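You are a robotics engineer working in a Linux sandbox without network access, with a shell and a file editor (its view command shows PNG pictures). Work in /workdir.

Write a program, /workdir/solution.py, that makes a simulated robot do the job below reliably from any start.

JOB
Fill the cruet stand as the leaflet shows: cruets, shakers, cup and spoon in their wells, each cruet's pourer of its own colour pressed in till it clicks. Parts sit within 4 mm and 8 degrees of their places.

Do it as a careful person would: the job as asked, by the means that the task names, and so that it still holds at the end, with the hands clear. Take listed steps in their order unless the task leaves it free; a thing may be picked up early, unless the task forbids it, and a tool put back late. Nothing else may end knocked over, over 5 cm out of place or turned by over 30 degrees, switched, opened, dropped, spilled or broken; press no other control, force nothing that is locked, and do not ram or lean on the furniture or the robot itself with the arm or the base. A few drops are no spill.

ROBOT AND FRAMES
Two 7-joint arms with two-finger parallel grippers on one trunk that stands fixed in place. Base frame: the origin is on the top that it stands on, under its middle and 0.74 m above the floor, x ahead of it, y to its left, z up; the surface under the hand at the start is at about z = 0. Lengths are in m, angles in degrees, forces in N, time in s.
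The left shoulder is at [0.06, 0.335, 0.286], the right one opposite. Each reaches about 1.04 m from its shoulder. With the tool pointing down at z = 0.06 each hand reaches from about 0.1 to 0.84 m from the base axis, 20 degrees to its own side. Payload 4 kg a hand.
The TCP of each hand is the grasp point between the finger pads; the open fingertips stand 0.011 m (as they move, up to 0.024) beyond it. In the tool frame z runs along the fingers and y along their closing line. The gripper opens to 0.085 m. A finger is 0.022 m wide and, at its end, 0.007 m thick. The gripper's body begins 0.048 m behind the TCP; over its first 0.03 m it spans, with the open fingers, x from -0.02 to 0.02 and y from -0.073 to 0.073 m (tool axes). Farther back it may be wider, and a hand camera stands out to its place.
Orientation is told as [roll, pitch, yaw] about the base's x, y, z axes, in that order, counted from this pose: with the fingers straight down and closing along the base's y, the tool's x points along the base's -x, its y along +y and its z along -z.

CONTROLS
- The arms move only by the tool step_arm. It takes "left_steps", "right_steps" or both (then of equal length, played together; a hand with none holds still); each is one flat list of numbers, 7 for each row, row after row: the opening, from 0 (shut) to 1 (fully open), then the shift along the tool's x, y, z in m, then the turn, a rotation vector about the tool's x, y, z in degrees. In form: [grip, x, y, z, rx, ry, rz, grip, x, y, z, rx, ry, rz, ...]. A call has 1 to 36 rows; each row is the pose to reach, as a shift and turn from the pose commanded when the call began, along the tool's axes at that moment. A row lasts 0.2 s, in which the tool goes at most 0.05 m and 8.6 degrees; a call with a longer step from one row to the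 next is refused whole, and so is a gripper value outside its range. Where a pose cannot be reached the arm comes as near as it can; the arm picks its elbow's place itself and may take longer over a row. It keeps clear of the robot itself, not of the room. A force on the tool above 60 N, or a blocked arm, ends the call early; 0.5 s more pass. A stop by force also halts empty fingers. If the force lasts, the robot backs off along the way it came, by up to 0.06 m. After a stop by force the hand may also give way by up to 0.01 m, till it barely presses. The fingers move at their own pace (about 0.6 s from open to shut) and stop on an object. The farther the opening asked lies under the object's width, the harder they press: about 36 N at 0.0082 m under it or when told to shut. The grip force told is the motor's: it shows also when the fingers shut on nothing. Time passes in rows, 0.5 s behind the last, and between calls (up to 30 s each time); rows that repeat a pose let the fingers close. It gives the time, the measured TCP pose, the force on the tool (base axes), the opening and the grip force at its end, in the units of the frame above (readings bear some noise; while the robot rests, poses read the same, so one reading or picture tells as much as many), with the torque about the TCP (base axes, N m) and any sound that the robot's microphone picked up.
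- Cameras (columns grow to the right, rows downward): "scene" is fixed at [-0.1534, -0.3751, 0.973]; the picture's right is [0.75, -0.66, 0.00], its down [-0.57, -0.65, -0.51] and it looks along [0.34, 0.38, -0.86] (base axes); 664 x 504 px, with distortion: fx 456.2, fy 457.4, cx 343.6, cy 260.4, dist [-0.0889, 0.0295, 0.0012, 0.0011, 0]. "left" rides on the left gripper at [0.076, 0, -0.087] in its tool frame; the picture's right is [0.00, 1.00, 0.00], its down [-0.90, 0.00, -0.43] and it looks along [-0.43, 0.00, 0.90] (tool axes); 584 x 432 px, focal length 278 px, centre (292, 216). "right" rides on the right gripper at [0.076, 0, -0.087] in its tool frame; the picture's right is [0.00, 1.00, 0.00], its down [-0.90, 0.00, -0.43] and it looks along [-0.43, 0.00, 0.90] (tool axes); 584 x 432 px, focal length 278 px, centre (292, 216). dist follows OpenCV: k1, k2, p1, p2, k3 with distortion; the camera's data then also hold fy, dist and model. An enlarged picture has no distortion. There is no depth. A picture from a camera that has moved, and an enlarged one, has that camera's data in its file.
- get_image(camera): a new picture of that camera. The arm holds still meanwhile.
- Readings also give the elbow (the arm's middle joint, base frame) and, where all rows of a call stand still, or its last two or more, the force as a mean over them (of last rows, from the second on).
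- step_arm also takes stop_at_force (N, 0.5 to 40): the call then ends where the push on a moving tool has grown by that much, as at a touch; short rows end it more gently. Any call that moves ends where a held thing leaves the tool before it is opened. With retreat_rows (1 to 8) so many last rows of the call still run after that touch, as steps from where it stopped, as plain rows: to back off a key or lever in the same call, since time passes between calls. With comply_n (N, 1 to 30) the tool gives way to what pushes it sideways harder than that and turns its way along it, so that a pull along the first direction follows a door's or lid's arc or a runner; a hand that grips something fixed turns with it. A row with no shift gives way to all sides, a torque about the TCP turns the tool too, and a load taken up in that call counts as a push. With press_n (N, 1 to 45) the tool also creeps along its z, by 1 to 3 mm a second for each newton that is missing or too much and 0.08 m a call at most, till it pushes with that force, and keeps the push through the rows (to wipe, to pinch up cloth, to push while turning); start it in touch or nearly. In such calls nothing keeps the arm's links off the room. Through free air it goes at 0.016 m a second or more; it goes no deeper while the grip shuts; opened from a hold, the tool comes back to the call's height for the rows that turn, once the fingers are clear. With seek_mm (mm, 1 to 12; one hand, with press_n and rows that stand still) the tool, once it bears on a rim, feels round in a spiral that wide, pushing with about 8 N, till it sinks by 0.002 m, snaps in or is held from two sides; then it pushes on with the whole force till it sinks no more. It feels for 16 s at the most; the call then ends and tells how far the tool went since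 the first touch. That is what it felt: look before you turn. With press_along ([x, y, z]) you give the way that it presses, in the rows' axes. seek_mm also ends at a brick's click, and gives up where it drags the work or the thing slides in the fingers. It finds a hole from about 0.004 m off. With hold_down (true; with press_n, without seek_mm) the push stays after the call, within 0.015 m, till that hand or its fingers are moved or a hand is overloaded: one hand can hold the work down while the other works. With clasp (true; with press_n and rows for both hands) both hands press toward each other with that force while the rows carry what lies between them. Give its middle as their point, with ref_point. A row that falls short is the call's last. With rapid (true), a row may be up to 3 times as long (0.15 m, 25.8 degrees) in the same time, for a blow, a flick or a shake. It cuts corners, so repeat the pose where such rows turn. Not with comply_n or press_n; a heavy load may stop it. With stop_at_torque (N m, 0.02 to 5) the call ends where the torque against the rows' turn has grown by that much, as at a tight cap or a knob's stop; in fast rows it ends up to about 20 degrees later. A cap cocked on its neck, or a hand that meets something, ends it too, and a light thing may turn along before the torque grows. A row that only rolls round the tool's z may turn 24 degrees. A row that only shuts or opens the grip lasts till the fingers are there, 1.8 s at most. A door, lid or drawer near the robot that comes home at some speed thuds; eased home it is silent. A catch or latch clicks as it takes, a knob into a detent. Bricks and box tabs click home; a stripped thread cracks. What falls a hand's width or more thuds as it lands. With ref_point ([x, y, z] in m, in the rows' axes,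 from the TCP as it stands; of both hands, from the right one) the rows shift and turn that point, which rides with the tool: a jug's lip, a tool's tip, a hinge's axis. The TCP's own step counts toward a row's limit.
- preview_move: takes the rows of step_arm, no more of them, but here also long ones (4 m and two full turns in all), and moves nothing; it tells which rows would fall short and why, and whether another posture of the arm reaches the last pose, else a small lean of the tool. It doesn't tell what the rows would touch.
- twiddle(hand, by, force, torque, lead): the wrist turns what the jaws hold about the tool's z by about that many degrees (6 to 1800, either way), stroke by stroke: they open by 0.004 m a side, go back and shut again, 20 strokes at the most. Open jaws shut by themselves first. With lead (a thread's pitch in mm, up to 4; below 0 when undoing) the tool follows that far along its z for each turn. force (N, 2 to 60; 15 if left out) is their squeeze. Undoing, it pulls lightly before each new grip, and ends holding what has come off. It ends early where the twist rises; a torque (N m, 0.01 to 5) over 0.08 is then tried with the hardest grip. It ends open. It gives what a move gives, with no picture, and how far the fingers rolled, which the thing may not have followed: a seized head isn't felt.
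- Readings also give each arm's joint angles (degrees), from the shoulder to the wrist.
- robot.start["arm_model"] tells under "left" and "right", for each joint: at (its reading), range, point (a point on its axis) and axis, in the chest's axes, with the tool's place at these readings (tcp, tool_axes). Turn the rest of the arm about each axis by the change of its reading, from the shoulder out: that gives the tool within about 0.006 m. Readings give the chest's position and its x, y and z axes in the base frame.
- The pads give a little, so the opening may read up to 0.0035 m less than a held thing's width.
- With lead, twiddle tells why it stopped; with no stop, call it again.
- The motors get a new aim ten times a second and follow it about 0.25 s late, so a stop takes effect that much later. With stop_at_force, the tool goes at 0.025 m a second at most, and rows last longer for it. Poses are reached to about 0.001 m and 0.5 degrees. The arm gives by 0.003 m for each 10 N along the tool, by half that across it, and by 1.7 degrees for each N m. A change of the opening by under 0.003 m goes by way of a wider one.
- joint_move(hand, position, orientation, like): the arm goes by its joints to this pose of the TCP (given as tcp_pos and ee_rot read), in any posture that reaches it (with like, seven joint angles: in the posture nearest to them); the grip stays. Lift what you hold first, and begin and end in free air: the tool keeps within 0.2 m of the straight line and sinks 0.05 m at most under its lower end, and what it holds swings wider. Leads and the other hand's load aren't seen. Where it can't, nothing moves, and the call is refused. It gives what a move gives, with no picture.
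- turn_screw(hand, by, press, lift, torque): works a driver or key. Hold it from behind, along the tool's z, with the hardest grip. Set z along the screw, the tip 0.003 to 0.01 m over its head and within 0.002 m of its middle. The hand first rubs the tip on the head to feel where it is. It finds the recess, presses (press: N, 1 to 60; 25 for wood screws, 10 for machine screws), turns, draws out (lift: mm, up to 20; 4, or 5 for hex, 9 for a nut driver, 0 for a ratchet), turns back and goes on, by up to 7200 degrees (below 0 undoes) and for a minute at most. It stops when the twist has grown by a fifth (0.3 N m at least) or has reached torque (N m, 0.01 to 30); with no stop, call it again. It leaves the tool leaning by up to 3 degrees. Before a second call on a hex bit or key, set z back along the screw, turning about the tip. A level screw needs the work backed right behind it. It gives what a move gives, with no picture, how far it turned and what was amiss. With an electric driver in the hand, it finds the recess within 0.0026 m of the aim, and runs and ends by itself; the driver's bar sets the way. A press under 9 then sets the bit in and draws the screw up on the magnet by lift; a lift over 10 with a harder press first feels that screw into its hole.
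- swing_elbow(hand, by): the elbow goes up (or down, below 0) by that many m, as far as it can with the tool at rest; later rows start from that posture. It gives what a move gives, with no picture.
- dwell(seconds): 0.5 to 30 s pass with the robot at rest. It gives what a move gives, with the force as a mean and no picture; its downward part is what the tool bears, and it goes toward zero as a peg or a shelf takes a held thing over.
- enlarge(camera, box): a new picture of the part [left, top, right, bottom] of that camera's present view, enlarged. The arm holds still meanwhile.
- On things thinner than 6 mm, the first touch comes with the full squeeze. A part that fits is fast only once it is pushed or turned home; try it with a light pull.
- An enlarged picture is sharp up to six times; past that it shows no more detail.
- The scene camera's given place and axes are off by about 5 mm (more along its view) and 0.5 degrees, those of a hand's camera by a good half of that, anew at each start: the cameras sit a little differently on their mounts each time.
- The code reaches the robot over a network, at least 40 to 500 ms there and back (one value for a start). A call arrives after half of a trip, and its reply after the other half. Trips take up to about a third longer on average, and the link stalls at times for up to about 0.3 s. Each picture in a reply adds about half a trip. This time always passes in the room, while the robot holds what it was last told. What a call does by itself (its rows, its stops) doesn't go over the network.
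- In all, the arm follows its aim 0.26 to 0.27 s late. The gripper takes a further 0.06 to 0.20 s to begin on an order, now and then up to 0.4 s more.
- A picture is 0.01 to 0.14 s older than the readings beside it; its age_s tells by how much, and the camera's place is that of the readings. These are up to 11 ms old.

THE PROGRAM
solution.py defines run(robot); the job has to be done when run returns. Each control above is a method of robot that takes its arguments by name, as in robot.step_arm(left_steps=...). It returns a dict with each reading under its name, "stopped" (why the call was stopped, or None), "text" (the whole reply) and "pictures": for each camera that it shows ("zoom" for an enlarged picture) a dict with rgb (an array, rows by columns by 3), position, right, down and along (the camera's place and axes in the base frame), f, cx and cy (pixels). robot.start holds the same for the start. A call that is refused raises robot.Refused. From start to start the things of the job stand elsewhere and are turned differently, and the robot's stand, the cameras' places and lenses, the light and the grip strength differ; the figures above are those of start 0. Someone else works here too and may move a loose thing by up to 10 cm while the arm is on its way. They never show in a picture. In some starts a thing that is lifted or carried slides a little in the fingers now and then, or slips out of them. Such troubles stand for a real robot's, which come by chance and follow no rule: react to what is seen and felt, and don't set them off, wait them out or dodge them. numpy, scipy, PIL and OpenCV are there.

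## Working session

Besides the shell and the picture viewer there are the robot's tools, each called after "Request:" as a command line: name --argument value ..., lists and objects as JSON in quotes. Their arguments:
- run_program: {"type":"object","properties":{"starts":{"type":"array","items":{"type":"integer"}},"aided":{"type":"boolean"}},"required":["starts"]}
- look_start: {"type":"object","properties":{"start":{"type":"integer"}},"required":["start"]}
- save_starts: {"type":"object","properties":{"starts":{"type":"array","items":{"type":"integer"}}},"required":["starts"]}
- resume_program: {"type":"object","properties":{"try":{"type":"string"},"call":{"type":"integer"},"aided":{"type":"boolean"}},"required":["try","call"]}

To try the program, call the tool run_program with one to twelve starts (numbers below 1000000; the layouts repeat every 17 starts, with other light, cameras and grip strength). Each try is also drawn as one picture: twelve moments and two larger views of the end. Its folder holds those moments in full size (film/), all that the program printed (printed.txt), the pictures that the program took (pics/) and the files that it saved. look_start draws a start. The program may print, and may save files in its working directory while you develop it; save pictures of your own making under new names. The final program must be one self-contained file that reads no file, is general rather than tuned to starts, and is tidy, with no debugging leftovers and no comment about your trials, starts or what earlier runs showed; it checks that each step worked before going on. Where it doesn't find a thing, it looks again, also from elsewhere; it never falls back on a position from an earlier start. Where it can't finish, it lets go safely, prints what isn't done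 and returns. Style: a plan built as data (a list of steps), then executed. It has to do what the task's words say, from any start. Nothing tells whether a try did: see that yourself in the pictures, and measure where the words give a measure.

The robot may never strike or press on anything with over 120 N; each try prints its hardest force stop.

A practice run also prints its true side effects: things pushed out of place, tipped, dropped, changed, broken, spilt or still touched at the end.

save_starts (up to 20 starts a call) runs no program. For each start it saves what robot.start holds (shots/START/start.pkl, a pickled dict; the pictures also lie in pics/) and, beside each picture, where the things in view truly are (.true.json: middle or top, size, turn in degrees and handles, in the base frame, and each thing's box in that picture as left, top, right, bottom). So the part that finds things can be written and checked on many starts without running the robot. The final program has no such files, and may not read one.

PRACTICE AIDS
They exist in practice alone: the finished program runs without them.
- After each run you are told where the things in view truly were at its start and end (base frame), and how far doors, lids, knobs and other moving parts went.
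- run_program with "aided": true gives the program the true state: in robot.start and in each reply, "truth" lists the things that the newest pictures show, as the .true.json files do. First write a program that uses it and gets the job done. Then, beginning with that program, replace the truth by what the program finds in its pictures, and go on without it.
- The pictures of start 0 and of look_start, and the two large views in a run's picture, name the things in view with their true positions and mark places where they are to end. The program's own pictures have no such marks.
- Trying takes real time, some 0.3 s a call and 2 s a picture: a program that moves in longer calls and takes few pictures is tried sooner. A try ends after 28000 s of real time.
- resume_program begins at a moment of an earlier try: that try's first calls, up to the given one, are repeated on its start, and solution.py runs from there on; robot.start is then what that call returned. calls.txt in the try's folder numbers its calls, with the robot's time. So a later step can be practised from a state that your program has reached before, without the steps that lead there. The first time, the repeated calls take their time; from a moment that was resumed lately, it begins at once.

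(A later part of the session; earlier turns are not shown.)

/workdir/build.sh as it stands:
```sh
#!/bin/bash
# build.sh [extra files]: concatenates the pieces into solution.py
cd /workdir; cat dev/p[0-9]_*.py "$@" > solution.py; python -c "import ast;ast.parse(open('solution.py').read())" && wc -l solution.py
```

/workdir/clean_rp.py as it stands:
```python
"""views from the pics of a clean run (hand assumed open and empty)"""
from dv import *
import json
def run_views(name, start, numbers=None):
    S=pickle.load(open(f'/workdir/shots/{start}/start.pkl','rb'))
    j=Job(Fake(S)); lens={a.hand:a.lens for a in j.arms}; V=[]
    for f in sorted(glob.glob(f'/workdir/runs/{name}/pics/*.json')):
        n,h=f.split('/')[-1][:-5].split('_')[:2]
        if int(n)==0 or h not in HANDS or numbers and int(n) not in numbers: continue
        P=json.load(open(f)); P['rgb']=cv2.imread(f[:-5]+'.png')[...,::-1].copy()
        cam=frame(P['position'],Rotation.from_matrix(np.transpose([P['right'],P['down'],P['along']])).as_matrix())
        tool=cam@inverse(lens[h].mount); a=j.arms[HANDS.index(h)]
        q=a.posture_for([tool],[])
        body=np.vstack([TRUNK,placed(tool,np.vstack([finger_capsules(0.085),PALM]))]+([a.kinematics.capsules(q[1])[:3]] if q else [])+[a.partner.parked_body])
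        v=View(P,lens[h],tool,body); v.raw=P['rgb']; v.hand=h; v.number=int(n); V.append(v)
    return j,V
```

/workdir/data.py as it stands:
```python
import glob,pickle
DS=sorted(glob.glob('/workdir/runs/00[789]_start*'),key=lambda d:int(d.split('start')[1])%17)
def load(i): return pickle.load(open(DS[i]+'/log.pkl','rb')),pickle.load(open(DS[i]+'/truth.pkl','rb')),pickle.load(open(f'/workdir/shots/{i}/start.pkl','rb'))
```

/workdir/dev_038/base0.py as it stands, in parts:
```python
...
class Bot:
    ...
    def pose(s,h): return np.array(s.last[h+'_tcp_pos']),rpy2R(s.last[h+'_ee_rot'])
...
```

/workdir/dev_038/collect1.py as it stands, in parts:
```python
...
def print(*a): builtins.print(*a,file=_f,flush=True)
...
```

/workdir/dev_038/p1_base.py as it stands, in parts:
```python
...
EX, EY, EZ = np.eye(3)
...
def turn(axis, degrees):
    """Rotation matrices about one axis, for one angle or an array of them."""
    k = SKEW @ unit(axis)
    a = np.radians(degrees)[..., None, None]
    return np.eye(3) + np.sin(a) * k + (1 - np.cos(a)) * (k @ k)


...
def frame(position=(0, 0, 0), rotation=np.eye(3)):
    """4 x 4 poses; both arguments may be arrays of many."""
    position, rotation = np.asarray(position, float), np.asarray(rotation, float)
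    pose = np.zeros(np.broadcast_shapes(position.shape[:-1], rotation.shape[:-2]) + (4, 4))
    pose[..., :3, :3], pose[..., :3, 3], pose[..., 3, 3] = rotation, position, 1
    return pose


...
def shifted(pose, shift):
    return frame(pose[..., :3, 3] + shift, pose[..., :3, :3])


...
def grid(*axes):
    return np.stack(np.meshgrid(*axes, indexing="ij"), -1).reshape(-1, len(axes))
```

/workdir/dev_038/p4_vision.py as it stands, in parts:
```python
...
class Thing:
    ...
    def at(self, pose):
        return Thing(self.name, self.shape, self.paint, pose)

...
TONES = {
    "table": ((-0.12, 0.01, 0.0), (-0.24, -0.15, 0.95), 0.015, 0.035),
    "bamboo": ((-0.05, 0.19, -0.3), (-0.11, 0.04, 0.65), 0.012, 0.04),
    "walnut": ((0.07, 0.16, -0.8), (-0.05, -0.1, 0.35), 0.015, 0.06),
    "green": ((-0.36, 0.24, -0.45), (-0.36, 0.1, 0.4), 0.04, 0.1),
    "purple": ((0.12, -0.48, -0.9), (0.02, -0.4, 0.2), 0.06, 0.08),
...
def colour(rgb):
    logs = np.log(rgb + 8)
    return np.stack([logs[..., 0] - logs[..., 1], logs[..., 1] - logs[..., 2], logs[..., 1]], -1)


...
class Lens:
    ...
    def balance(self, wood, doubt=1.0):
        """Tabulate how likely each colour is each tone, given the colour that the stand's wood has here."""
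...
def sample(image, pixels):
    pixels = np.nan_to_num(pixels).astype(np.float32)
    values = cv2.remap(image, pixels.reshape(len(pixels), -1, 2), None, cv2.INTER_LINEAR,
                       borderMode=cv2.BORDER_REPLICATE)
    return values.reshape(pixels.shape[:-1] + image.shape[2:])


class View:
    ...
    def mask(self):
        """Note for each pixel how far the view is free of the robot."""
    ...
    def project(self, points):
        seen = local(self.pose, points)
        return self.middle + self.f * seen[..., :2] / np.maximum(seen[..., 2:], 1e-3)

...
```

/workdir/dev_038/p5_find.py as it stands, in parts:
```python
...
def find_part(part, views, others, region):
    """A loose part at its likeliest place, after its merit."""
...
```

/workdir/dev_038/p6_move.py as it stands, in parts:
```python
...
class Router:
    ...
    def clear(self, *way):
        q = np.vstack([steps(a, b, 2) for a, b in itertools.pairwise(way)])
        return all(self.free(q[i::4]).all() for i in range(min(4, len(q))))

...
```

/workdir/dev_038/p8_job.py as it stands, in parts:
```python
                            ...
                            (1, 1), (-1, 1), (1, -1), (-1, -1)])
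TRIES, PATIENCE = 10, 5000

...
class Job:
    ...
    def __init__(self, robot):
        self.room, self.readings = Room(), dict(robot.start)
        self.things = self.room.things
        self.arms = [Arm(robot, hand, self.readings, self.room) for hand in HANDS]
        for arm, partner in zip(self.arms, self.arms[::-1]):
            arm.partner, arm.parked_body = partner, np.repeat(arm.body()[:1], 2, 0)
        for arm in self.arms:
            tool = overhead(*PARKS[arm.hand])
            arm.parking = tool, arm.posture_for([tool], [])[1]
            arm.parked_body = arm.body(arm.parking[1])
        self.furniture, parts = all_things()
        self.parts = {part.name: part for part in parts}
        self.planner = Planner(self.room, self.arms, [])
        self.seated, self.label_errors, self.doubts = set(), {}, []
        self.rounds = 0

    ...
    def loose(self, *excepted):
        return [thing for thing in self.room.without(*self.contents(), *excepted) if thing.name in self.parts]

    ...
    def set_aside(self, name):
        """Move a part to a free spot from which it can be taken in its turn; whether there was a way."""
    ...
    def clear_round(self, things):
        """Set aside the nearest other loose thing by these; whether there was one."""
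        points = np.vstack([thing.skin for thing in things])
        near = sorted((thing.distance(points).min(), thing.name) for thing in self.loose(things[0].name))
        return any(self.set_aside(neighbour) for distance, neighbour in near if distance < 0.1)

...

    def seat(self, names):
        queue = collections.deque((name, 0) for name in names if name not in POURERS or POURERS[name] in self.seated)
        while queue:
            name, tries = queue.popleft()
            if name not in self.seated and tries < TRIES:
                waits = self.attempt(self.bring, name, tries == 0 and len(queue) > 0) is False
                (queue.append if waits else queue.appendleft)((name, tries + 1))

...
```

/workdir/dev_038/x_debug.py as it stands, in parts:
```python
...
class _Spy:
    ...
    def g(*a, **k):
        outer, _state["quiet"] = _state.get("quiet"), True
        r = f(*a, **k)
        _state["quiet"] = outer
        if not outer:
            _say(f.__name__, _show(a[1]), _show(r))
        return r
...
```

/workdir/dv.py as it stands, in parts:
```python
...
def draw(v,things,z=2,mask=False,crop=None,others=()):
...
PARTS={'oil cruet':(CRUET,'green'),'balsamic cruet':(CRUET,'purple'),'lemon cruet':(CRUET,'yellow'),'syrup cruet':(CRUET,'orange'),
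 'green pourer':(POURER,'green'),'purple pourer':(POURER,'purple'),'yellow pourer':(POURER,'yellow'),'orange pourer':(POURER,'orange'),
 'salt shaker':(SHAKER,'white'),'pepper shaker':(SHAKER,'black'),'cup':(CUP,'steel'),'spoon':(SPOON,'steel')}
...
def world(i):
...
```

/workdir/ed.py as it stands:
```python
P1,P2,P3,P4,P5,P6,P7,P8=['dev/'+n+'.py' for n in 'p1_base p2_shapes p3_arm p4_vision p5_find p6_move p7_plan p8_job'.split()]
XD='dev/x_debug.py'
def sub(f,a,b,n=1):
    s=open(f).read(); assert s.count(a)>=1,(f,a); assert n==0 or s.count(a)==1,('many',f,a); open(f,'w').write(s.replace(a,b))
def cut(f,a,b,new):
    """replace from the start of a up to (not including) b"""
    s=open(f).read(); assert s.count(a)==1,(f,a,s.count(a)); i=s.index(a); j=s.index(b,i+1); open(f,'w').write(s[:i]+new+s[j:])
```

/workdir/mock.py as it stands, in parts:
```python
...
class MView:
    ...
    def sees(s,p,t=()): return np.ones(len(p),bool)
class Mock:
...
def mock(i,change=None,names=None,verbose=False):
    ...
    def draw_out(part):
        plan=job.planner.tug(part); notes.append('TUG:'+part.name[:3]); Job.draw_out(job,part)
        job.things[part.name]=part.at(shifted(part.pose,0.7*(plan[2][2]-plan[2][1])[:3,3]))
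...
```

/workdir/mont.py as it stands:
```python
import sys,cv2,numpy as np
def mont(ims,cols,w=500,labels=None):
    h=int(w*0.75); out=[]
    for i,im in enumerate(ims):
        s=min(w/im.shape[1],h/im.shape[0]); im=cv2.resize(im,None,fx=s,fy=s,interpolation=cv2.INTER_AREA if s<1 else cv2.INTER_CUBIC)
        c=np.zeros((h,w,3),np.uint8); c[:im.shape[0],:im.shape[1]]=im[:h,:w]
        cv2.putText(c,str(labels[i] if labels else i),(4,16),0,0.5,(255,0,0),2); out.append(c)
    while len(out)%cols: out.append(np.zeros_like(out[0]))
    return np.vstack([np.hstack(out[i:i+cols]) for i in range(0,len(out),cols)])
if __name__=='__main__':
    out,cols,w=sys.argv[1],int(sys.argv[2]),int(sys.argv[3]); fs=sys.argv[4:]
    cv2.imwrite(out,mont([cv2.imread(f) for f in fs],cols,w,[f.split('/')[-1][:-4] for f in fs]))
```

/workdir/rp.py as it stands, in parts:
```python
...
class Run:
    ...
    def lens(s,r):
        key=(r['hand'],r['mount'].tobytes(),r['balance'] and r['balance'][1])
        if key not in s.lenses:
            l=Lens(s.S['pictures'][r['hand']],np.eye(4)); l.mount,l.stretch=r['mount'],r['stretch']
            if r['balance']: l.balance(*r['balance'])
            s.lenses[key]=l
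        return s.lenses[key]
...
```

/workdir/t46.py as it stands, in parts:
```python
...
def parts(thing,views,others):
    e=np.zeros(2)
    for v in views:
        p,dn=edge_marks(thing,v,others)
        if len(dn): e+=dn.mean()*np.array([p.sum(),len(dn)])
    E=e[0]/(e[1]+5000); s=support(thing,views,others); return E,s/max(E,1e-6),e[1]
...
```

View /workdir/runs/038_start120/film.png

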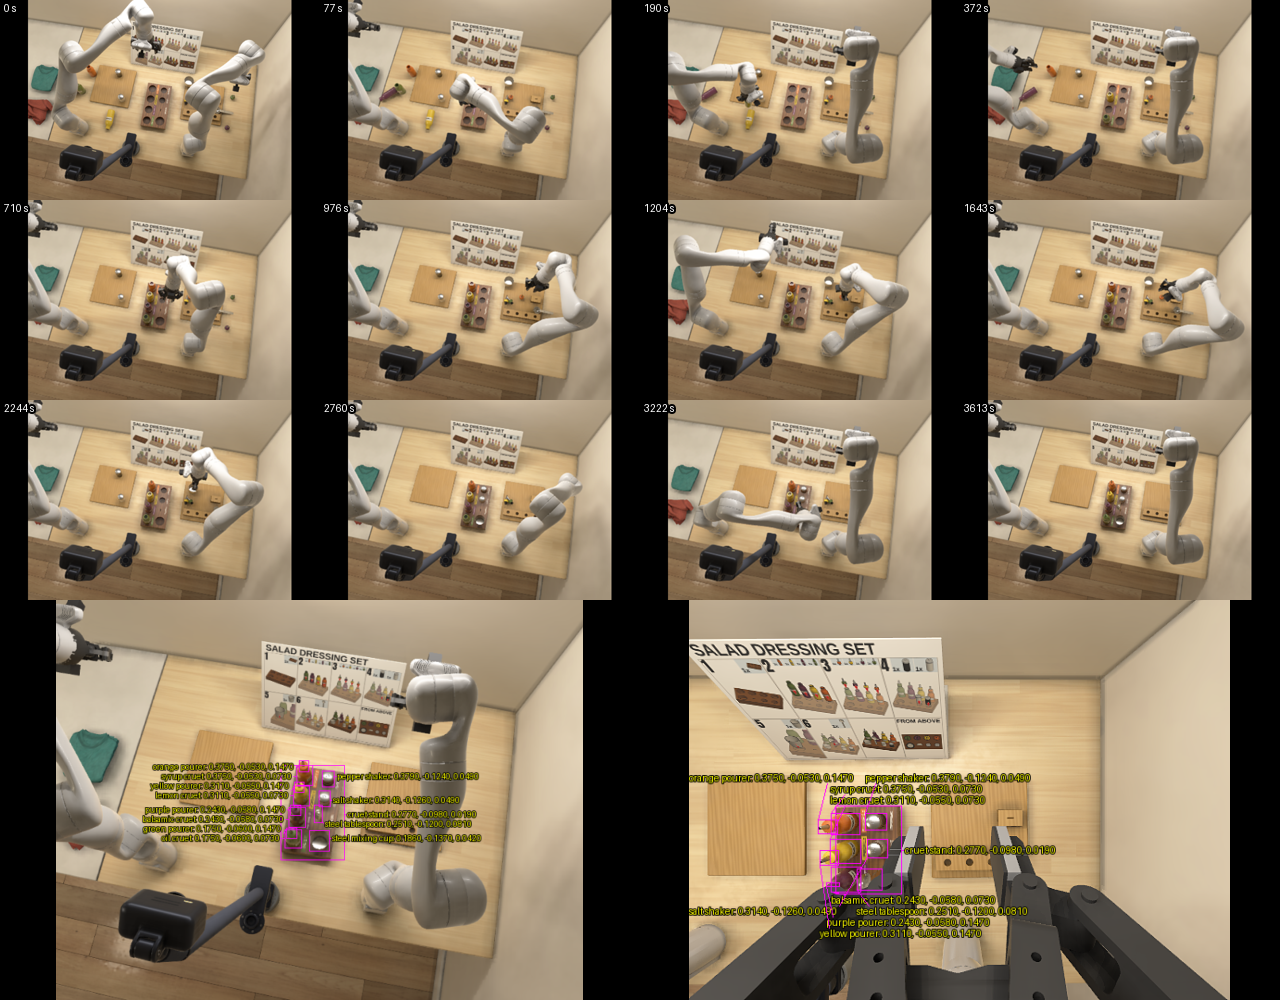

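View /workdir/tmp/m120.png

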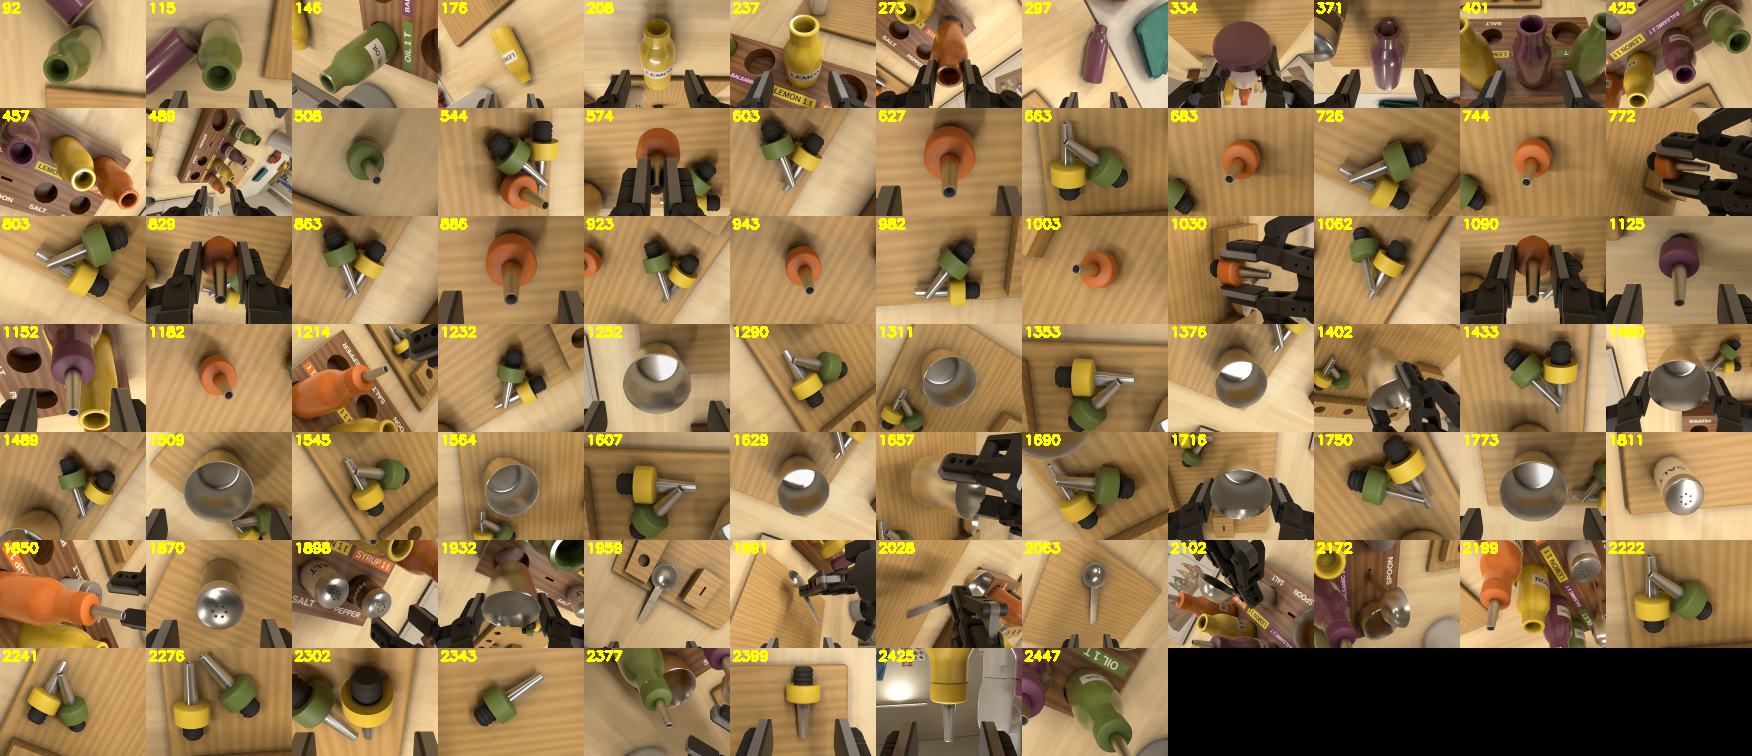

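```bash
cd /workdir && grep -n "    def carry_in" -A32 solution.py; grep -n "    def set_aside" -A42 solution.py; grep -n "    def later" -A14 solution.py; grep -n "    def loose" -A5 solution.py; sed -n '/^class Planner/,/^def towards/p' solution.py
```

```text
2268:    def carry_in(self, part, views, may_wait):
2269-        """Take a loose part to its seat, or a step nearer to it; False if it had better wait for others."""
2270-        name, (goal, mates) = part.name, self.seat_of(part.name)
2271-        way = self.planner.way(part, goal, mates)
2272-        if may_wait and (way is None or way.cost > EASY):
2273-            return False
2274-        if (way is None or way.cost > HOPELESS) and self.clear_round([part.at(goal)] + [part] * (way is None)):
2275-            return True
2276-        if way is None:
2277-            self.draw_out(part)
2278-            return True
2279-        self.take(part, way, views)
2280-        self.planner.detours[name] += way.rest is not None
2281-        arm = self.hand_over(way.arm) if way.relayed else way.arm
2282-        if self.put(arm, way.rest) and name != "spoon":
2283-            self.confirm(name)
2284-        return True
2285-
2286-    def bring(self, name, may_wait):
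2287-        """Look at a part and do what is next to seat it; False if it had better wait for the others of its step."""
2288-        views = self.look(name)
2289-        part = self.things[name]
2290-        if name in POURERS and name in self.contents() and angle(part.pose[:3, 2], EZ) < 12:
2291-            self.press_home(part, views)
2292-        elif name not in self.contents() or not self.sitting(name, views):
2293-            return self.carry_in(part, views, may_wait)
2294-        elif self.fallen(part):
2295-            self.straighten(part, views)
2296-        else:
2297-            self.seated.add(name)
2298-        return True
2299-
2300-    # ---- the steps
2193:    def set_aside(self, name):
2194-        """Move a part to a free spot from which it can be taken in its turn; whether there was a way."""
2195-        views = self.look(name)
2196-        planner, seat = self.later(name)
2197-        if way := self.planner.way(self.things[name], *seat, planner):
2198-            self.take(self.things[name], way, views)
2199-            self.put(way.arm, way.rest, to_seat=False)
2200-        return bool(way)
2201-
2202-    def clear_round(self, things):
2203-        """Set aside the nearest other loose thing by these; whether there was one."""
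2204-        points = np.vstack([thing.skin for thing in things])
2205-        near = sorted((thing.distance(points).min(), thing.name) for thing in self.loose(things[0].name))
2206-        return any(self.set_aside(neighbour) for distance, neighbour in near if distance < 0.1)
2207-
2208-    def draw_out(self, part):
2209-        """Draw a part that cannot be gripped where it lies a little way into the open, with the shut fingers."""
2210-        if not (plan := self.planner.tug(part)):
2211-            raise Mishap(f"no way to take the {part.name}")
2212-        arm, posture, (above, start, end, _) = plan
2213-        arm.set_opening(0)
2214-        arm.travel(above, posture)
2215-        if arm.rise(-42 * MM, 1.5 * MM, 3)["stopped"] and arm.tool[2, 3] > start[2, 3] - 3 * MM:
2216-            arm.rise(-1.5 * MM)
2217-        arm.move(shifted(arm.tool, (end - start)[:3, 3]), pace=3 * MM, stop_at_force=15)
2218-        arm.rise(40 * MM)
2219-
2220-    def press_home(self, pourer, views):
2221-        """Press a pourer that stands in its cruet from above, harder each time, till it holds."""
2222-        if not (pick := next(iter(self.planner.all_picks(pourer)), None)):
2223-            raise Mishap(f"no way to press the {pourer.name}")
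2224-        self.grip(pourer, pick, views)
2225-        for force in (12, 20, 30):
2226-            pick.arm.rise(3 * MM)
2227-            pick.arm.rise(-20 * MM, 2 * MM, force)
2228-            if self.spare_clicks() > 0:
2229-                break
2230-        self.let_go(pick.arm)
2231-        self.confirm(pourer.name)
2232-
2233-    def adjust(self, part, hinge, spin, views):
2234-        """Turn a part where it sits, about a point: grip it, ease it off its floor, turn it and set it down."""
2235-        if not (plan := self.planner.turning(part, frame(hinge, spin) @ shifted(part.pose, -hinge))):
1820:    def later(self, name):
1821-        """A planner for the table as it will be when this part's turn comes, and the part's seat."""
1822-        room = copy.copy(self.room)
1823-        room.things = dict(self.things)
1824-        for earlier in ORDER[:ORDER.index(name)]:
1825-            room.things[earlier] = self.parts[earlier].at(self.seat_of(earlier, room.things)[0])
1826-        return Planner(room, self.arms, self.planner.failures), self.seat_of(name, room.things)
1827-
1828-    # ---- looking
1829-
1830-    def overview(self):
1831-        """Pictures of the whole table by both hands; each round takes them from other places."""
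1832-        ahead, lower, yaw = [(0, 0, 180), (-0.04, 0.07, 140), (0.03, 0.05, 220)][self.rounds % 3]
1833-        self.rounds += 1
1834-        views = []
1813:    def loose(self, *excepted):
1814-        return [thing for thing in self.room.without(*self.contents(), *excepted) if thing.name in self.parts]
1815-
1816-    def forget(self, name):
1817-        self.things.pop(name, None)
1818-        self.seated.discard(name)
class Planner:
    """Chooses how a part is taken and put, by the room that hand and arm have."""

    def __init__(self, room, arms, failures=()):
        self.room, self.arms, self.failures = room, arms, failures
        self.detours = collections.Counter()

    def hand_costs(self, tools, sweeps):
        """The cost of each tool pose, by its slant and by the tightest of some (poses, spheres, things)."""
        costs = (angle(tools[:, :3, 2], -EZ) / 50) ** 2
        gaps = np.where(costs < 3.4, 1.0, -1.0)
        for poses, spheres, things in sweeps:
            if (alive := gaps > 0).any():
                gaps[alive] = np.minimum(gaps[alive], self.room.hand_gaps(poses[alive], spheres, things))
        costs += (np.maximum(7 - gaps / MM, 0) / 3) ** 2 + 2 * np.maximum(2 - gaps / MM, 0)
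        return np.where(gaps > 0, costs, np.inf)

    def pick_costs(self, part, grasp):
        """The grasp at every roll that the part allows, and what each costs."""
        up = part.pose[2, :3]
        rolls = rolled(part.shape, flat(0, 0, 0 if part.shape is SPOON else np.degrees(np.arctan2(up[1], up[0]))))
        tools, others = part.pose @ rolls @ grasp.tool, self.room.without(part.name)
        shut, spread = hand_beads(grasp.width), hand_beads(grasp.width + FINGER_ROOM)
        costs = self.hand_costs(tools, [(tools, shut, others)]
                                + [(backed(tools, back), spread, others) for back in (0, 0.025, BACK_OFF)]
                                + [(shifted(tools, EZ * rise), shut, others) for rise in (LIFT / 2, LIFT)])
        if part.shape is CRUET:
            costs += (norm(tools[:, :2, 3] - part.centre[:2]) / (25 * MM)) ** 2
        for failed in self.failures:
            alike = (angle(tools[:, :3, 2], failed[:3, 2]) < 12) & (np.abs(tools[:, :3, 1] @ failed[:3, 1]) > 0.9)
            costs += 4 * (alike & (norm(tools[:, :3, 3] - failed[:3, 3]) < 10 * MM))
        return rolls @ grasp.tool, costs

    def place_costs(self, part, grasp, goal, mates):
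        """The goal at every roll that the part allows, and what it costs to put the part there in this grasp."""
        goals = rolled(part.shape, goal)
        tools = goals @ grasp.tool
        others = self.room.without(part.name, *(set(mates) - {"stand"}))
        strangers = self.room.without(part.name, *mates)
        column = np.vstack([part.at(goal).skin + EZ * rise for rise in (5 * MM, LIFT / 2, LIFT)])
        if clearance(column, strangers).min() < 2 * MM:
            return goals, np.full(len(goals), np.inf)
        shut, spread = hand_beads(grasp.width), hand_beads(grasp.width + RELEASE_ROOM)
        return goals, self.hand_costs(tools, [(backed(tools, d), spread, others) for d in (0, 0.025, BACK_OFF)]
                                      + [(shifted(tools, EZ * rise), shut, others) for rise in (0, LIFT / 2, LIFT)])

    @staticmethod
    def cheapest(costs, solve, count=4):
        """Of the first few workable choices by these costs, the cheapest in all: (cost, index, posture)."""
        solved = ((costs[i] + found[0], i, found[1]) for i in ranked(costs) if (found := solve(i)))
        return min(itertools.islice(solved, count), key=lambda entry: entry[0], default=None)

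    def pick(self, arm, part, grasp, tools, costs):
        others = self.room.without(part.name)

        def solve(i):
            tool = part.pose @ tools[i]
            return arm.posture_for([backed(tool), tool, shifted(tool, EZ * LIFT)], others)

        best = self.cheapest(costs, solve)
        return best and Pick(best[0], arm, grasp._replace(tool=tools[best[1]]), best[2])

    def place(self, arm, part, grasp, goals, costs, near=None, partner_body=None):
        others = self.room.without(part.name)

        def solve(i):
            tool = goals[i] @ grasp.tool
            return arm.posture_for([shifted(tool, EZ * LIFT), tool, backed(tool)], others, near, partner_body)

        best = self.cheapest(costs, solve)
        return best and Place(best[0], goals[best[1]], best[2])

    def transfer(self, part, goal, mates, picks):
        """The best pick after which the part can be put at the goal, or None; picks remembers work done."""
        best = None
        for dear in (False, True):
            choices = []
            for number, grasp in enumerate(grasps(part.shape)):
                if (grasp.cost > 5) != dear or best and best.cost < grasp.cost + 3:
                    continue
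                if number not in picks:
                    picks[number] = self.pick_costs(part, grasp)
                if np.isfinite(picks[number][1]).any():
                    places = self.place_costs(part, grasp, goal, mates)
                    choices.append((grasp.cost + picks[number][1].min() + places[1].min(), number, grasp, places))
            for (least, number, grasp, places), arm in itertools.product(sorted(choices), self.arms):
                if least + 2 > (best.cost if best else 1e9):
                    break
                if (number, arm) not in picks:
                    picks[number, arm] = self.pick(arm, part, grasp, *picks[number])
                if (pick := picks[number, arm]) and (place := self.place(arm, part, grasp, *places, pick.posture)):
                    if not best or grasp.cost + pick.cost + place.cost < best.cost:
                        best = pick._replace(cost=grasp.cost + pick.cost + place.cost)
        return best

    def all_picks(self, part):
        """The picks of a part, whatever is to be done with it, the best first."""
        picks = [pick._replace(cost=pick.cost + grasp.cost) for grasp in grasps(part.shape) for arm in self.arms
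                 if (pick := self.pick(arm, part, grasp, *self.pick_costs(part, grasp)))]
        return sorted(picks, key=lambda pick: pick.cost)

    def turning(self, part, goal):
        """The best pick by which a part can be turned where it sits, and its poses on the way; or None.

        Where no hand can turn it all the way to the goal, a share of the way will do.
        """
        others = self.room.without(part.name)
        for share, pick in itertools.product((1, 0.5, 0.25, 0.12), self.all_picks(part)):
            way = between(part.pose, goal, np.linspace(0, share, 25))
            tools = way[::3] @ pick.grasp.tool
            tools = np.array([backed(tools[0]), *tools, backed(tools[-1])])
            if (self.room.hand_gaps(tools, hand_beads(pick.grasp.width + RELEASE_ROOM), others).min() > 0
                    and (found := pick.arm.posture_for(tools, others))):
                return pick._replace(posture=found[1]), way
        return None

    def meeting(self, giver, part, hold, goal, mates):
        """The pick by which the other hand takes a part for the goal, and where the giver holds it out; or None."""
        taker, things, choices = giver.partner, self.room.without(part.name), []
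        holding = placed(hold.tool, hand_capsules(hold.width))
        for grasp in grasps(part.shape):
            spheres = hand_beads(grasp.width + FINGER_ROOM)
            points = carry(np.array([backed(grasp.tool, d) for d in (0, 0.025, BACK_OFF)]), spheres[:, :3])
            if (capsule_gaps(points, holding) - spheres[:, 3]).min() < 8 * MM:
                continue
            place = self.place(taker, part, grasp, *self.place_costs(part, grasp, goal, mates), None, giver.parked_body)
            for pose in MEETINGS if place else ():
                offer, tool = pose @ hold.tool, pose @ grasp.tool
                if (given := giver.posture_for([offer, backed(offer, 0.1)], things)) and (taken := taker.posture_for(
                        [backed(tool, 0.1), tool], things, place.posture, giver.kinematics.capsules(given[1]))):
                    cost = grasp.cost + place.cost + (given[0] + taken[0]) / 2
                    choices.append((Pick(cost, taker, grasp, taken[1]), offer, given[1]))
        return min(choices, key=lambda choice: choice[0].cost, default=None)

    def relay(self, part, goal, mates):
        """The best pick after which the other hand can take the part over and put it at the goal, or None."""
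        picks = (pick._replace(cost=pick.cost + meeting[0].cost, relayed=True) for pick in self.all_picks(part)
                 if (meeting := self.meeting(pick.arm, part, pick.grasp, goal, mates)))
        return min(itertools.islice(picks, 8), key=lambda pick: pick.cost, default=None)

    def way(self, part, goal, mates, later=None):
        """The best pick towards the goal, with the rest or the change of hands that it needs if any, or None.

        With a later planner, the part is only set aside for now, to where that one can take it from.
        """
        picks, ways = {}, []
        if not later and (pick := self.transfer(part, goal, mates, picks)):
            if pick.cost < EASY:
                return pick
            ways.append(pick)
        if not later and part.shape is SPOON and (pick := self.relay(part, goal, mates)):
            ways.append(pick)
        for rest in self.rests(part):
            if first := self.transfer(part, rest, [], picks):
                second = (later or self).transfer(part.at(rest), goal, mates, {})
                cost = first.cost + (second.cost if second else HOPELESS + 2) + 6 * self.detours[part.name] - 2
                ways.append(first._replace(cost=cost, rest=rest))
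                if len(ways) > 20 or second and second.cost < EASY - 3 + len(ways) / 2:
                    break
        return min(ways, key=lambda way: way.cost, default=None)

    def tug(self, part):
        """An arm, its posture, and its tool poses to draw a cornered part into the open by a fingertip; or None."""
        others, spheres = self.room.without(part.name), hand_beads(0)
        walls = [thing for thing in others if thing.shape is not BOARD]
        top = part.skin[np.argmax(part.skin[:, 2] - norm((part.skin - part.centre)[:, :2]) / 4)]
        pulls = ring(16) * 50 * MM
        trails = part.skin + EZ * 3 * MM + pulls[:, None, None] * np.linspace(0, 1, 5)[:, None, None]
        gaps = np.minimum(self.room.gaps(trails, others), capsule_gaps(trails, self.room.fixtures)).min(2)
        ends = (part.skin + pulls[:, None]) * [1, 1, 0] + EZ * (part.low[2] + 15 * MM)
        scope = np.minimum(self.room.gaps(ends + EZ * 0.04, walls), capsule_gaps(ends, self.room.fixtures))
        costs = norm((part.centre + pulls - [0.38, 0, 0])[:, :2] * [2, 1]) - 3 * np.minimum(scope, 0.05).mean(1)
        costs[gaps.min(1) < np.minimum(gaps[:, 0], 0) - MM] = np.inf
        for pull, behind, arm in itertools.product(pulls[ranked(costs)], (0.4, 0.2, 0), self.arms):
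            tools = backed(frame(top - behind * pull, ATTITUDES), fingertip(0))
            ways = shifted(tools[:, None], np.array([EZ * 30 * MM, 0 * pull, pull, pull + EZ * 30 * MM]))
            if best := self.cheapest(self.hand_costs(tools, [(ways[:, i], spheres, others) for i in range(4)]),
                                     lambda i: arm.posture_for(ways[i], others)):
                return arm, best[2], ways[best[1]]
        return None

    def rests(self, part, tipping=False):
        """Poses in which the part may be set down at a free spot, the upright ones first; or ones that it tips from."""
        others = self.room.without(part.name)
        obstacles = [thing for thing in others if thing.shape not in (BOARD, DRYING_BOARD)]
        spots = grid(np.arange(0.14, 0.56, 0.02), np.arange(-0.36, 0.5, 0.02), [0])
        foot = ring(8) * (70 * MM if part.shape is SPOON else 30 * MM)
        floors = ground(spots[:, None] + np.vstack([foot, foot / 2]), others)
        spots[:, 2] = floors[:, 0]
        headroom = self.room.gaps(spots + EZ * 0.09, others) + clearance(spots + EZ * 0.09, obstacles)
        costs = norm((spots[:, :2] - [0.38, np.clip(part.centre[1], -0.25, 0.25)]) * [1.5, 1]) - 4 * headroom
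        crowded = clearance(spots[:, None] + EZ * 25 * MM + foot, obstacles).min(1) < 20 * MM
        costs[(np.ptp(floors, axis=1) > 0) | (floors[:, 0] > 15 * MM) | crowded] = np.inf
        chosen = []
        while len(chosen) < 5 and np.isfinite(costs).any():
            chosen.append(spots[costs.argmin()])
            costs[norm(spots - chosen[-1]) < 0.11] = np.inf
        if tipping:
            groups = [leaning((tilt,), 45, roll) for tilt in (70, 110, 45, 20) for roll in (0, 180)]
        elif part.shape is SPOON:
            groups = [leaning((82.2,), 30), leaning((90,), 90, 180)]
        else:
            groups = [np.eye(3)[None], leaning((84.5 if part.shape is CUP else 90,), 45)]
        for spins, spot in itertools.product(groups, chosen):
            for spin in spins:
                guess = part.at(frame(spot, spin) @ frame(-part.shape.centre))
                yield shifted(guess.pose, EZ * (spot[2] - guess.skin[:, 2].min()))


SIGHT = unit([-0.24, 0, 1])


def towards(direction):
```

```bash
cd /workdir && cat > tmp/cross.py <<'EOF'
import mock as M, dv
from dv import *
def change(a,gap):
    def f(job):
        y=job.things['yellow pourer']; g=job.things['green pourer']; z=y.centre[2]
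        def lying(t,collar,yaw):
            R=turn(EZ,yaw)@turn(EY,90); return t.at(frame(np.array(collar)-R[:,2]*0.022,R))
        c=np.array([0.335,-0.285,0.0255]); side=turn(EZ,a)@EY; ahead=turn(EZ,a)@EX
        job.things[y.name]=lying(y,c,a); job.things[g.name]=lying(g,c+side*gap+ahead*0.008+EZ*0.001,a-42)
        o=job.things['orange pourer']; job.things[o.name]=o.at(shifted(o.pose,[0.03,-0.06,0]))
    return f
log=[]
for n in ('set_aside','confirm'):
    def w(n=n,inner=getattr(Job,n)):
        def o(s,name): log.append(n[0]+':'+name[:3]); return inner(s,name)
        setattr(Job,n,o)
    w()
for a in sys.argv[1:]:
    log.clear(); M.mock(1,change(float(a),0.032)); print('   ',' '.join(log),flush=True)
EOF
export OMP_NUM_THREADS=1; (timeout 200 python tmp/cross.py 0 > tmp/o1.txt 2>&1 & timeout 200 python tmp/cross.py 180 > tmp/o2.txt 2>&1; wait); cut -c1-400 tmp/o1.txt tmp/o2.txt
python - <<'EOF'
from ed import *
cut(P8,'    def clear_round(self, things):','    def draw_out(','''    def clear_round(self, things):
        """Set aside the nearest other loose thing by a part or its seat, each one once; whether there was one."""
        name, points = things[0].name, np.vstack([thing.skin for thing in things])
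        for distance, neighbour in sorted((thing.distance(points).min(), thing.name) for thing in self.loose(name)):
            if distance < 0.1 and (name, neighbour) not in self.cleared and self.set_aside(neighbour):
                self.cleared.add((name, neighbour))
                return True
        return False

''')
sub(P8,'''        self.seated, self.label_errors, self.doubts = set(), {}, []
''','''        self.seated, self.cleared, self.label_errors, self.doubts = set(), set(), {}, []
''')
sub(P8,'''    def seat(self, names):
''','''    def seat(self, names):
        self.cleared.clear()
''')
sub(P8,'TRIES, PATIENCE = 10, 5000','TRIES, PATIENCE = 12, 5000')
EOF
echo AFTER; (timeout 200 python tmp/cross.py 0 > tmp/o1.txt 2>&1 & timeout 200 python tmp/cross.py 180 > tmp/o2.txt 2>&1; wait); cut -c1-400 tmp/o1.txt tmp/o2.txt
```

```text
1 sim1444 cpu45 watch 53/65  gre>rest:r90/8 bal>rest:l125/44 adj:bal180 adj:lem15 adj:syr20 press:gre spo>rest:r75/14 spo:l30/14 adj:spo5 OK
    s:gre c:oil c:lem c:syr c:bal c:bal c:lem c:syr c:gre c:gre c:pur c:yel c:ora c:sal c:pep c:cup
1 sim1440 cpu48 watch 51/65  bal>rest:l125/44 adj:bal180 adj:lem15 adj:syr20 press:pur gre>rest:r120/27 spo>rest:r75/14 spo:l30/14 adj:spo5 OK
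    c:oil c:lem c:syr c:bal c:bal c:lem c:syr c:pur c:pur c:ora c:gre c:yel c:sal c:pep c:cup
AFTER
1 sim1444 cpu43 watch 53/65  gre>rest:r90/8 bal>rest:l125/44 adj:bal180 adj:lem15 adj:syr20 press:gre spo>rest:r75/14 spo:l30/14 adj:spo5 OK
    s:gre c:oil c:lem c:syr c:bal c:bal c:lem c:syr c:gre c:gre c:pur c:yel c:ora c:sal c:pep c:cup
1 sim1440 cpu46 watch 51/65  bal>rest:l125/44 adj:bal180 adj:lem15 adj:syr20 press:pur gre>rest:r120/27 spo>rest:r75/14 spo:l30/14 adj:spo5 OK
    c:oil c:lem c:syr c:bal c:bal c:lem c:syr c:pur c:pur c:ora c:gre c:yel c:sal c:pep c:cup
```

Request:
save_starts --starts '[120]'

```text
shots/120: start.pkl, pics/000_scene.true.json, pics/000_right.true.json, pics/000_left.true.json
```

```bash
cd /workdir && ls runs/038_start120/pics/*.png | xargs -n1 basename | sort -n | awk -F_ '$1>520 && $1<730' | tr '\n' ' '; grep -n "def search" -A22 solution.py | sed -n 24,60p; grep -n "^def find_part(" -A8 solution.py; grep -n "def world" -A25 dv.py | head -40
```

```text
530_right.png 531_zoom.png 534_right.png 535_zoom.png 543_right.png 544_zoom.png 548_right.png 549_zoom.png 554_right.png 555_zoom.png 562_zoom.png 574_zoom.png 578_zoom.png 579_left.png 593_right.png 594_zoom.png 598_right.png 599_zoom.png 602_right.png 603_zoom.png 609_right.png 610_zoom.png 614_right.png 615_zoom.png 619_right.png 620_zoom.png 627_zoom.png 638_zoom.png 643_zoom.png 644_left.png 658_right.png 659_zoom.png 662_right.png 663_zoom.png 666_right.png 667_zoom.png 671_right.png 672_zoom.png 677_right.png 678_zoom.png 681_right.png 683_zoom.png 690_zoom.png 701_zoom.png 707_zoom.png 708_left.png 725_right.png 726_zoom.png 729_right.png --
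1888:    def search(self, names, views, phantoms=()):
1889-        """Find these parts anywhere on the table, but not where the phantoms are."""
1890-        for name in names:
1891-            self.forget(name)
1892-        found = find_parts([self.parts[name] for name in names], views, [*self.room.without(), *phantoms],
1893-                           self.room.around(0 * EX, 1.0))
1894-        self.things.update((part.name, part) for part in found)
1895-
1896-    def check_stand(self, views):
1897-        """Bring the stand and what is in it up to date; where it does not show, it is sought anew."""
1898-        old, contents = self.things["stand"], self.contents()
1899-        others = self.room.without("stand", *contents)
1900-
1901-        def filled(pose):
1902-            return [self.things[name].at(pose @ inverse(old.pose) @ self.things[name].pose) for name in contents]
1903-
1904-        def fitted(pose, freedom, reaches):
1905-            return fit(old.at(pose), views, freedom, reaches, others + filled(pose))
1906-
1907-        def judged(stand):
1908-            group = [stand, *filled(stand.pose)]
1909-            supports = [support(thing, views, others + [mate for mate in group if mate is not thing])
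1910-                        for thing in group]
909:def find_part(part, views, others, region):
910-    """A loose part at its likeliest place, after its merit."""
911-    shape, tones = part.shape, [tone for tone, _ in part.paint]
912-    votes = Votes(views, tones, region, np.arange(2, 126, 4) * MM, 4 * MM,
913-                  [thing for thing in others if not isinstance(thing.shape, Blocks)])
914-    marks = [(tone, patches[:, 0] - 0.08 * shape.reach * patches[:, 1] * (shape is not SPOON))
915-             for tone, patches in part.paint]
916-    anchor = SPOON.seat[:3, 3] if shape is SPOON else marks[0][1].mean(0)
917-    halo = shape.centre + np.random.default_rng(0).uniform(-1, 1, (6000, 3)) * (shape.reach + 9 * MM)
60:def world(i):
61-    L,T,S=load(i); furn,parts=all_things(); sp=pickle.load(open('/workdir/tmp/calib.pkl','rb'))[i][0]
62-    room=Room(); room.unseen_height=0
63-    for t in [furn[0].at(sp)]+[f.at(flat(*T[f.name]['centre'][:2],T[f.name]['yaw'])) for f in furn[1:]]+[p.at(POSES[i][p.name]) for p in parts]: room.things[t.name]=t
64-    wall=[-.554,-.704,-.452,-.602,-.554,-.554,-.554,-.656,-.755,-.605,-.554,-.653,-.653,-.656,-.503,-.455,-.653][i]; wall=round((wall+0.012+0.042)/0.05)*0.05-0.040
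65-    room.bounds=np.array([[0,wall],[room.things['leaflet'].skin[:,0].max(),wall+1.2]])
66-    R=dict(S); arms=[Arm(Fake(S),h,R,room) for h in HANDS]; arms[0].partner,arms[1].partner=arms[1],arms[0]
67-    for a in arms: a.parked_body=a.body()
68-    for a,p in zip(arms,((0.40,0.40,0.56),(0.40,-0.32,0.56))):
69-        tool=frame(p,turn(EY,-25)@turn(EZ,180)@DOWN); a.parking=tool,a.posture_for([tool],[])[1]; a.parked_body=a.body(a.parking[1]); setq(a,a.parking[1])
70-    return room,arms,parts
71-def setq(a,q):
72-    t=a.kinematics.forward(q)[2]; a.readings[a.hand+'_joint angles']=q; a.readings[a.hand+'_tcp_pos']=t[:3,3]; a.readings[a.hand+'_ee_rot']=Rotation.from_matrix(t[:3,:3]@DOWN).as_euler('xyz',degrees=True)
```

```bash
cd /workdir && cat > tmp/real120.py <<'EOF'
import dv
from clean_rp import *
j,V=run_views('038_start120',120,{534,543,548,554})
room=world(1)[0]
for a in j.arms:
    for v in V: v.mask()
    pts=grid(np.linspace(0.1,0.5,30),np.linspace(-0.4,0.45,50),[0])
    C=[colour(sample(v.rgb,v.project(pts)))[v.sees(pts)] for v in V if v.lens is a.lens]
    if C: a.lens.balance(np.median(np.vstack(C),0)-np.mean(TONES['table'][:2],0),2)
others=[room.things[n] for n in ('stand','drying board','leaflet','cup')]; F={}
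for n in ('orange pourer','yellow pourer','green pourer'):
    w,t=find_part(j.parts[n],V,others+list(F.values()),np.array([[0.25,-0.4],[0.48,-0.18]])); F[n]=t; print(n,w,t.centre*1e3,t.pose[:3,2])
pickle.dump({n:t.pose for n,t in F.items()},open('tmp/real120.pkl','wb'))
cv2.imwrite('tmp/r120.png',np.hstack([cv2.resize(draw(v,F.values(),4,crop=F['green pourer'].at(F['green pourer'].pose)),(320,240)) for v in V]))
EOF
python tmp/real120.py && cat > tmp/cross.py <<'EOF'
import mock as M, dv
from dv import *
old=sys.argv[1]=='old'
if old:
    class Never(set):
        def __contains__(s,x): return False
def change(job):
    for n,p in pickle.load(open('tmp/real120.pkl','rb')).items(): job.things[n]=job.things[n].at(p)
    if old: job.cleared=Never()
    job.make_room=lambda *a:None
log=[]
for n in ('set_aside','confirm','draw_out'):
    def w(n=n,inner=getattr(Job,n)):
        def o(s,name): log.append(n[0]+':'+getattr(name,'name',name)[:3]); return inner(s,name)
        setattr(Job,n,o)
    w()
M.mock(1,change); print('   ',' '.join(log),flush=True)
EOF
export OMP_NUM_THREADS=1; (timeout 250 python tmp/cross.py old > tmp/o1.txt 2>&1 & timeout 250 python tmp/cross.py new > tmp/o2.txt 2>&1; wait); cut -c1-600 tmp/o1.txt tmp/o2.txt
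```

```text
orange pourer 0.4258655427840376 [ 370.13 -295.73   41.  ] [0. 0. 1.]
yellow pourer 0.3870051540501127 [ 350.07 -272.36   24.49] [ 1.   -0.02 -0.03]
green pourer 0.3751691709016488 [ 350.68 -291.64   25.25] [0.67 0.74 0.08]
1 sim3080 cpu91 watch 51/70  bal>rest:l125/44 adj:bal180 adj:lem15 adj:syr20 press:pur cup>rest:r0/58 spo:l0/45 adj:spo5 TUG:gre OK
    c:oil c:lem c:syr c:bal c:bal c:lem c:syr c:pur c:pur c:ora s:yel s:cup s:yel s:cup s:yel s:cup s:yel s:cup s:yel s:cup s:yel s:cup s:yel s:cup s:yel s:cup s:yel s:cup s:yel s:cup s:yel s:cup s:gre s:cup s:gre s:cup s:gre s:cup s:gre s:cup s:gre s:cup s:gre s:cup s:gre s:cup s:gre s:cup s:gre s:cup s:gre s:cup s:gre s:cup c:sal c:pep c:cup s:yel d:gre c:gre c:yel
1 sim1524 cpu45 watch 57/67  bal>rest:l125/44 adj:bal180 adj:lem15 adj:syr20 press:pur cup>rest:r0/58 TUG:gre spo>rest:r75/14 spo:l30/14 adj:spo5 OK
    c:oil c:lem c:syr c:bal c:bal c:lem c:syr c:pur c:pur c:ora s:yel s:cup s:yel d:gre c:gre c:yel c:sal c:pep c:cup
```

View /workdir/tmp/r120.png

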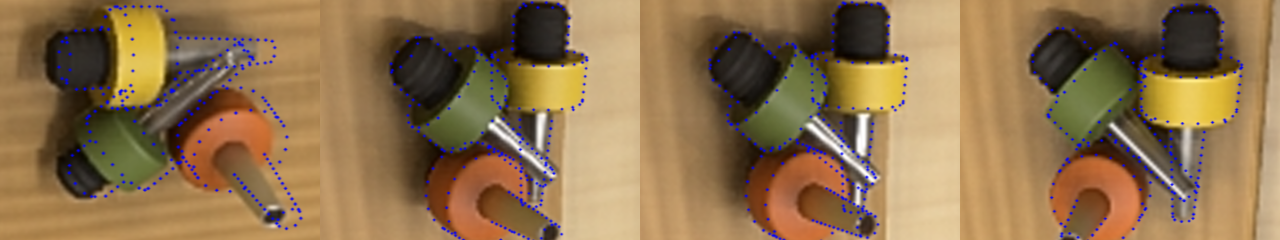

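```bash
cd /workdir && ./build.sh && awk 'length>120' solution.py | wc -l && md5sum solution.py solution_038.py && diff solution_038.py solution.py; cat tmp/m1.sh
```

```text
2420 solution.py
0
afe6b2c79f24ed3fed689147f8d4c72e  solution.py
8232a08ffc4076337e0f0504afbd5a8f  solution_038.py
1762c1762
< TRIES, PATIENCE = 10, 5000
---
> TRIES, PATIENCE = 12, 5000
1785c1785
<         self.seated, self.label_errors, self.doubts = set(), {}, []
---
>         self.seated, self.cleared, self.label_errors, self.doubts = set(), set(), {}, []
2203,2206c2203,2209
<         """Set aside the nearest other loose thing by these; whether there was one."""
<         points = np.vstack([thing.skin for thing in things])
<         near = sorted((thing.distance(points).min(), thing.name) for thing in self.loose(things[0].name))
<         return any(self.set_aside(neighbour) for distance, neighbour in near if distance < 0.1)
---
>         """Set aside the nearest other loose thing by a part or its seat, each one once; whether there was one."""
>         name, points = things[0].name, np.vstack([thing.skin for thing in things])
>         for distance, neighbour in sorted((thing.distance(points).min(), thing.name) for thing in self.loose(name)):
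>             if distance < 0.1 and (name, neighbour) not in self.cleared and self.set_aside(neighbour):
>                 self.cleared.add((name, neighbour))
>                 return True
>         return False
2334a2338
>         self.cleared.clear()
export OMP_NUM_THREADS=1
(timeout 560 python -u $1 0 1 2 3 4 5 6 7 8 > tmp/o1.txt 2>&1 &  timeout 560 python -u $1 9 10 11 12 13 14 15 16 > tmp/o2.txt 2>&1; wait); cat tmp/o1.txt tmp/o2.txt | cut -c1-${W:-200}
```

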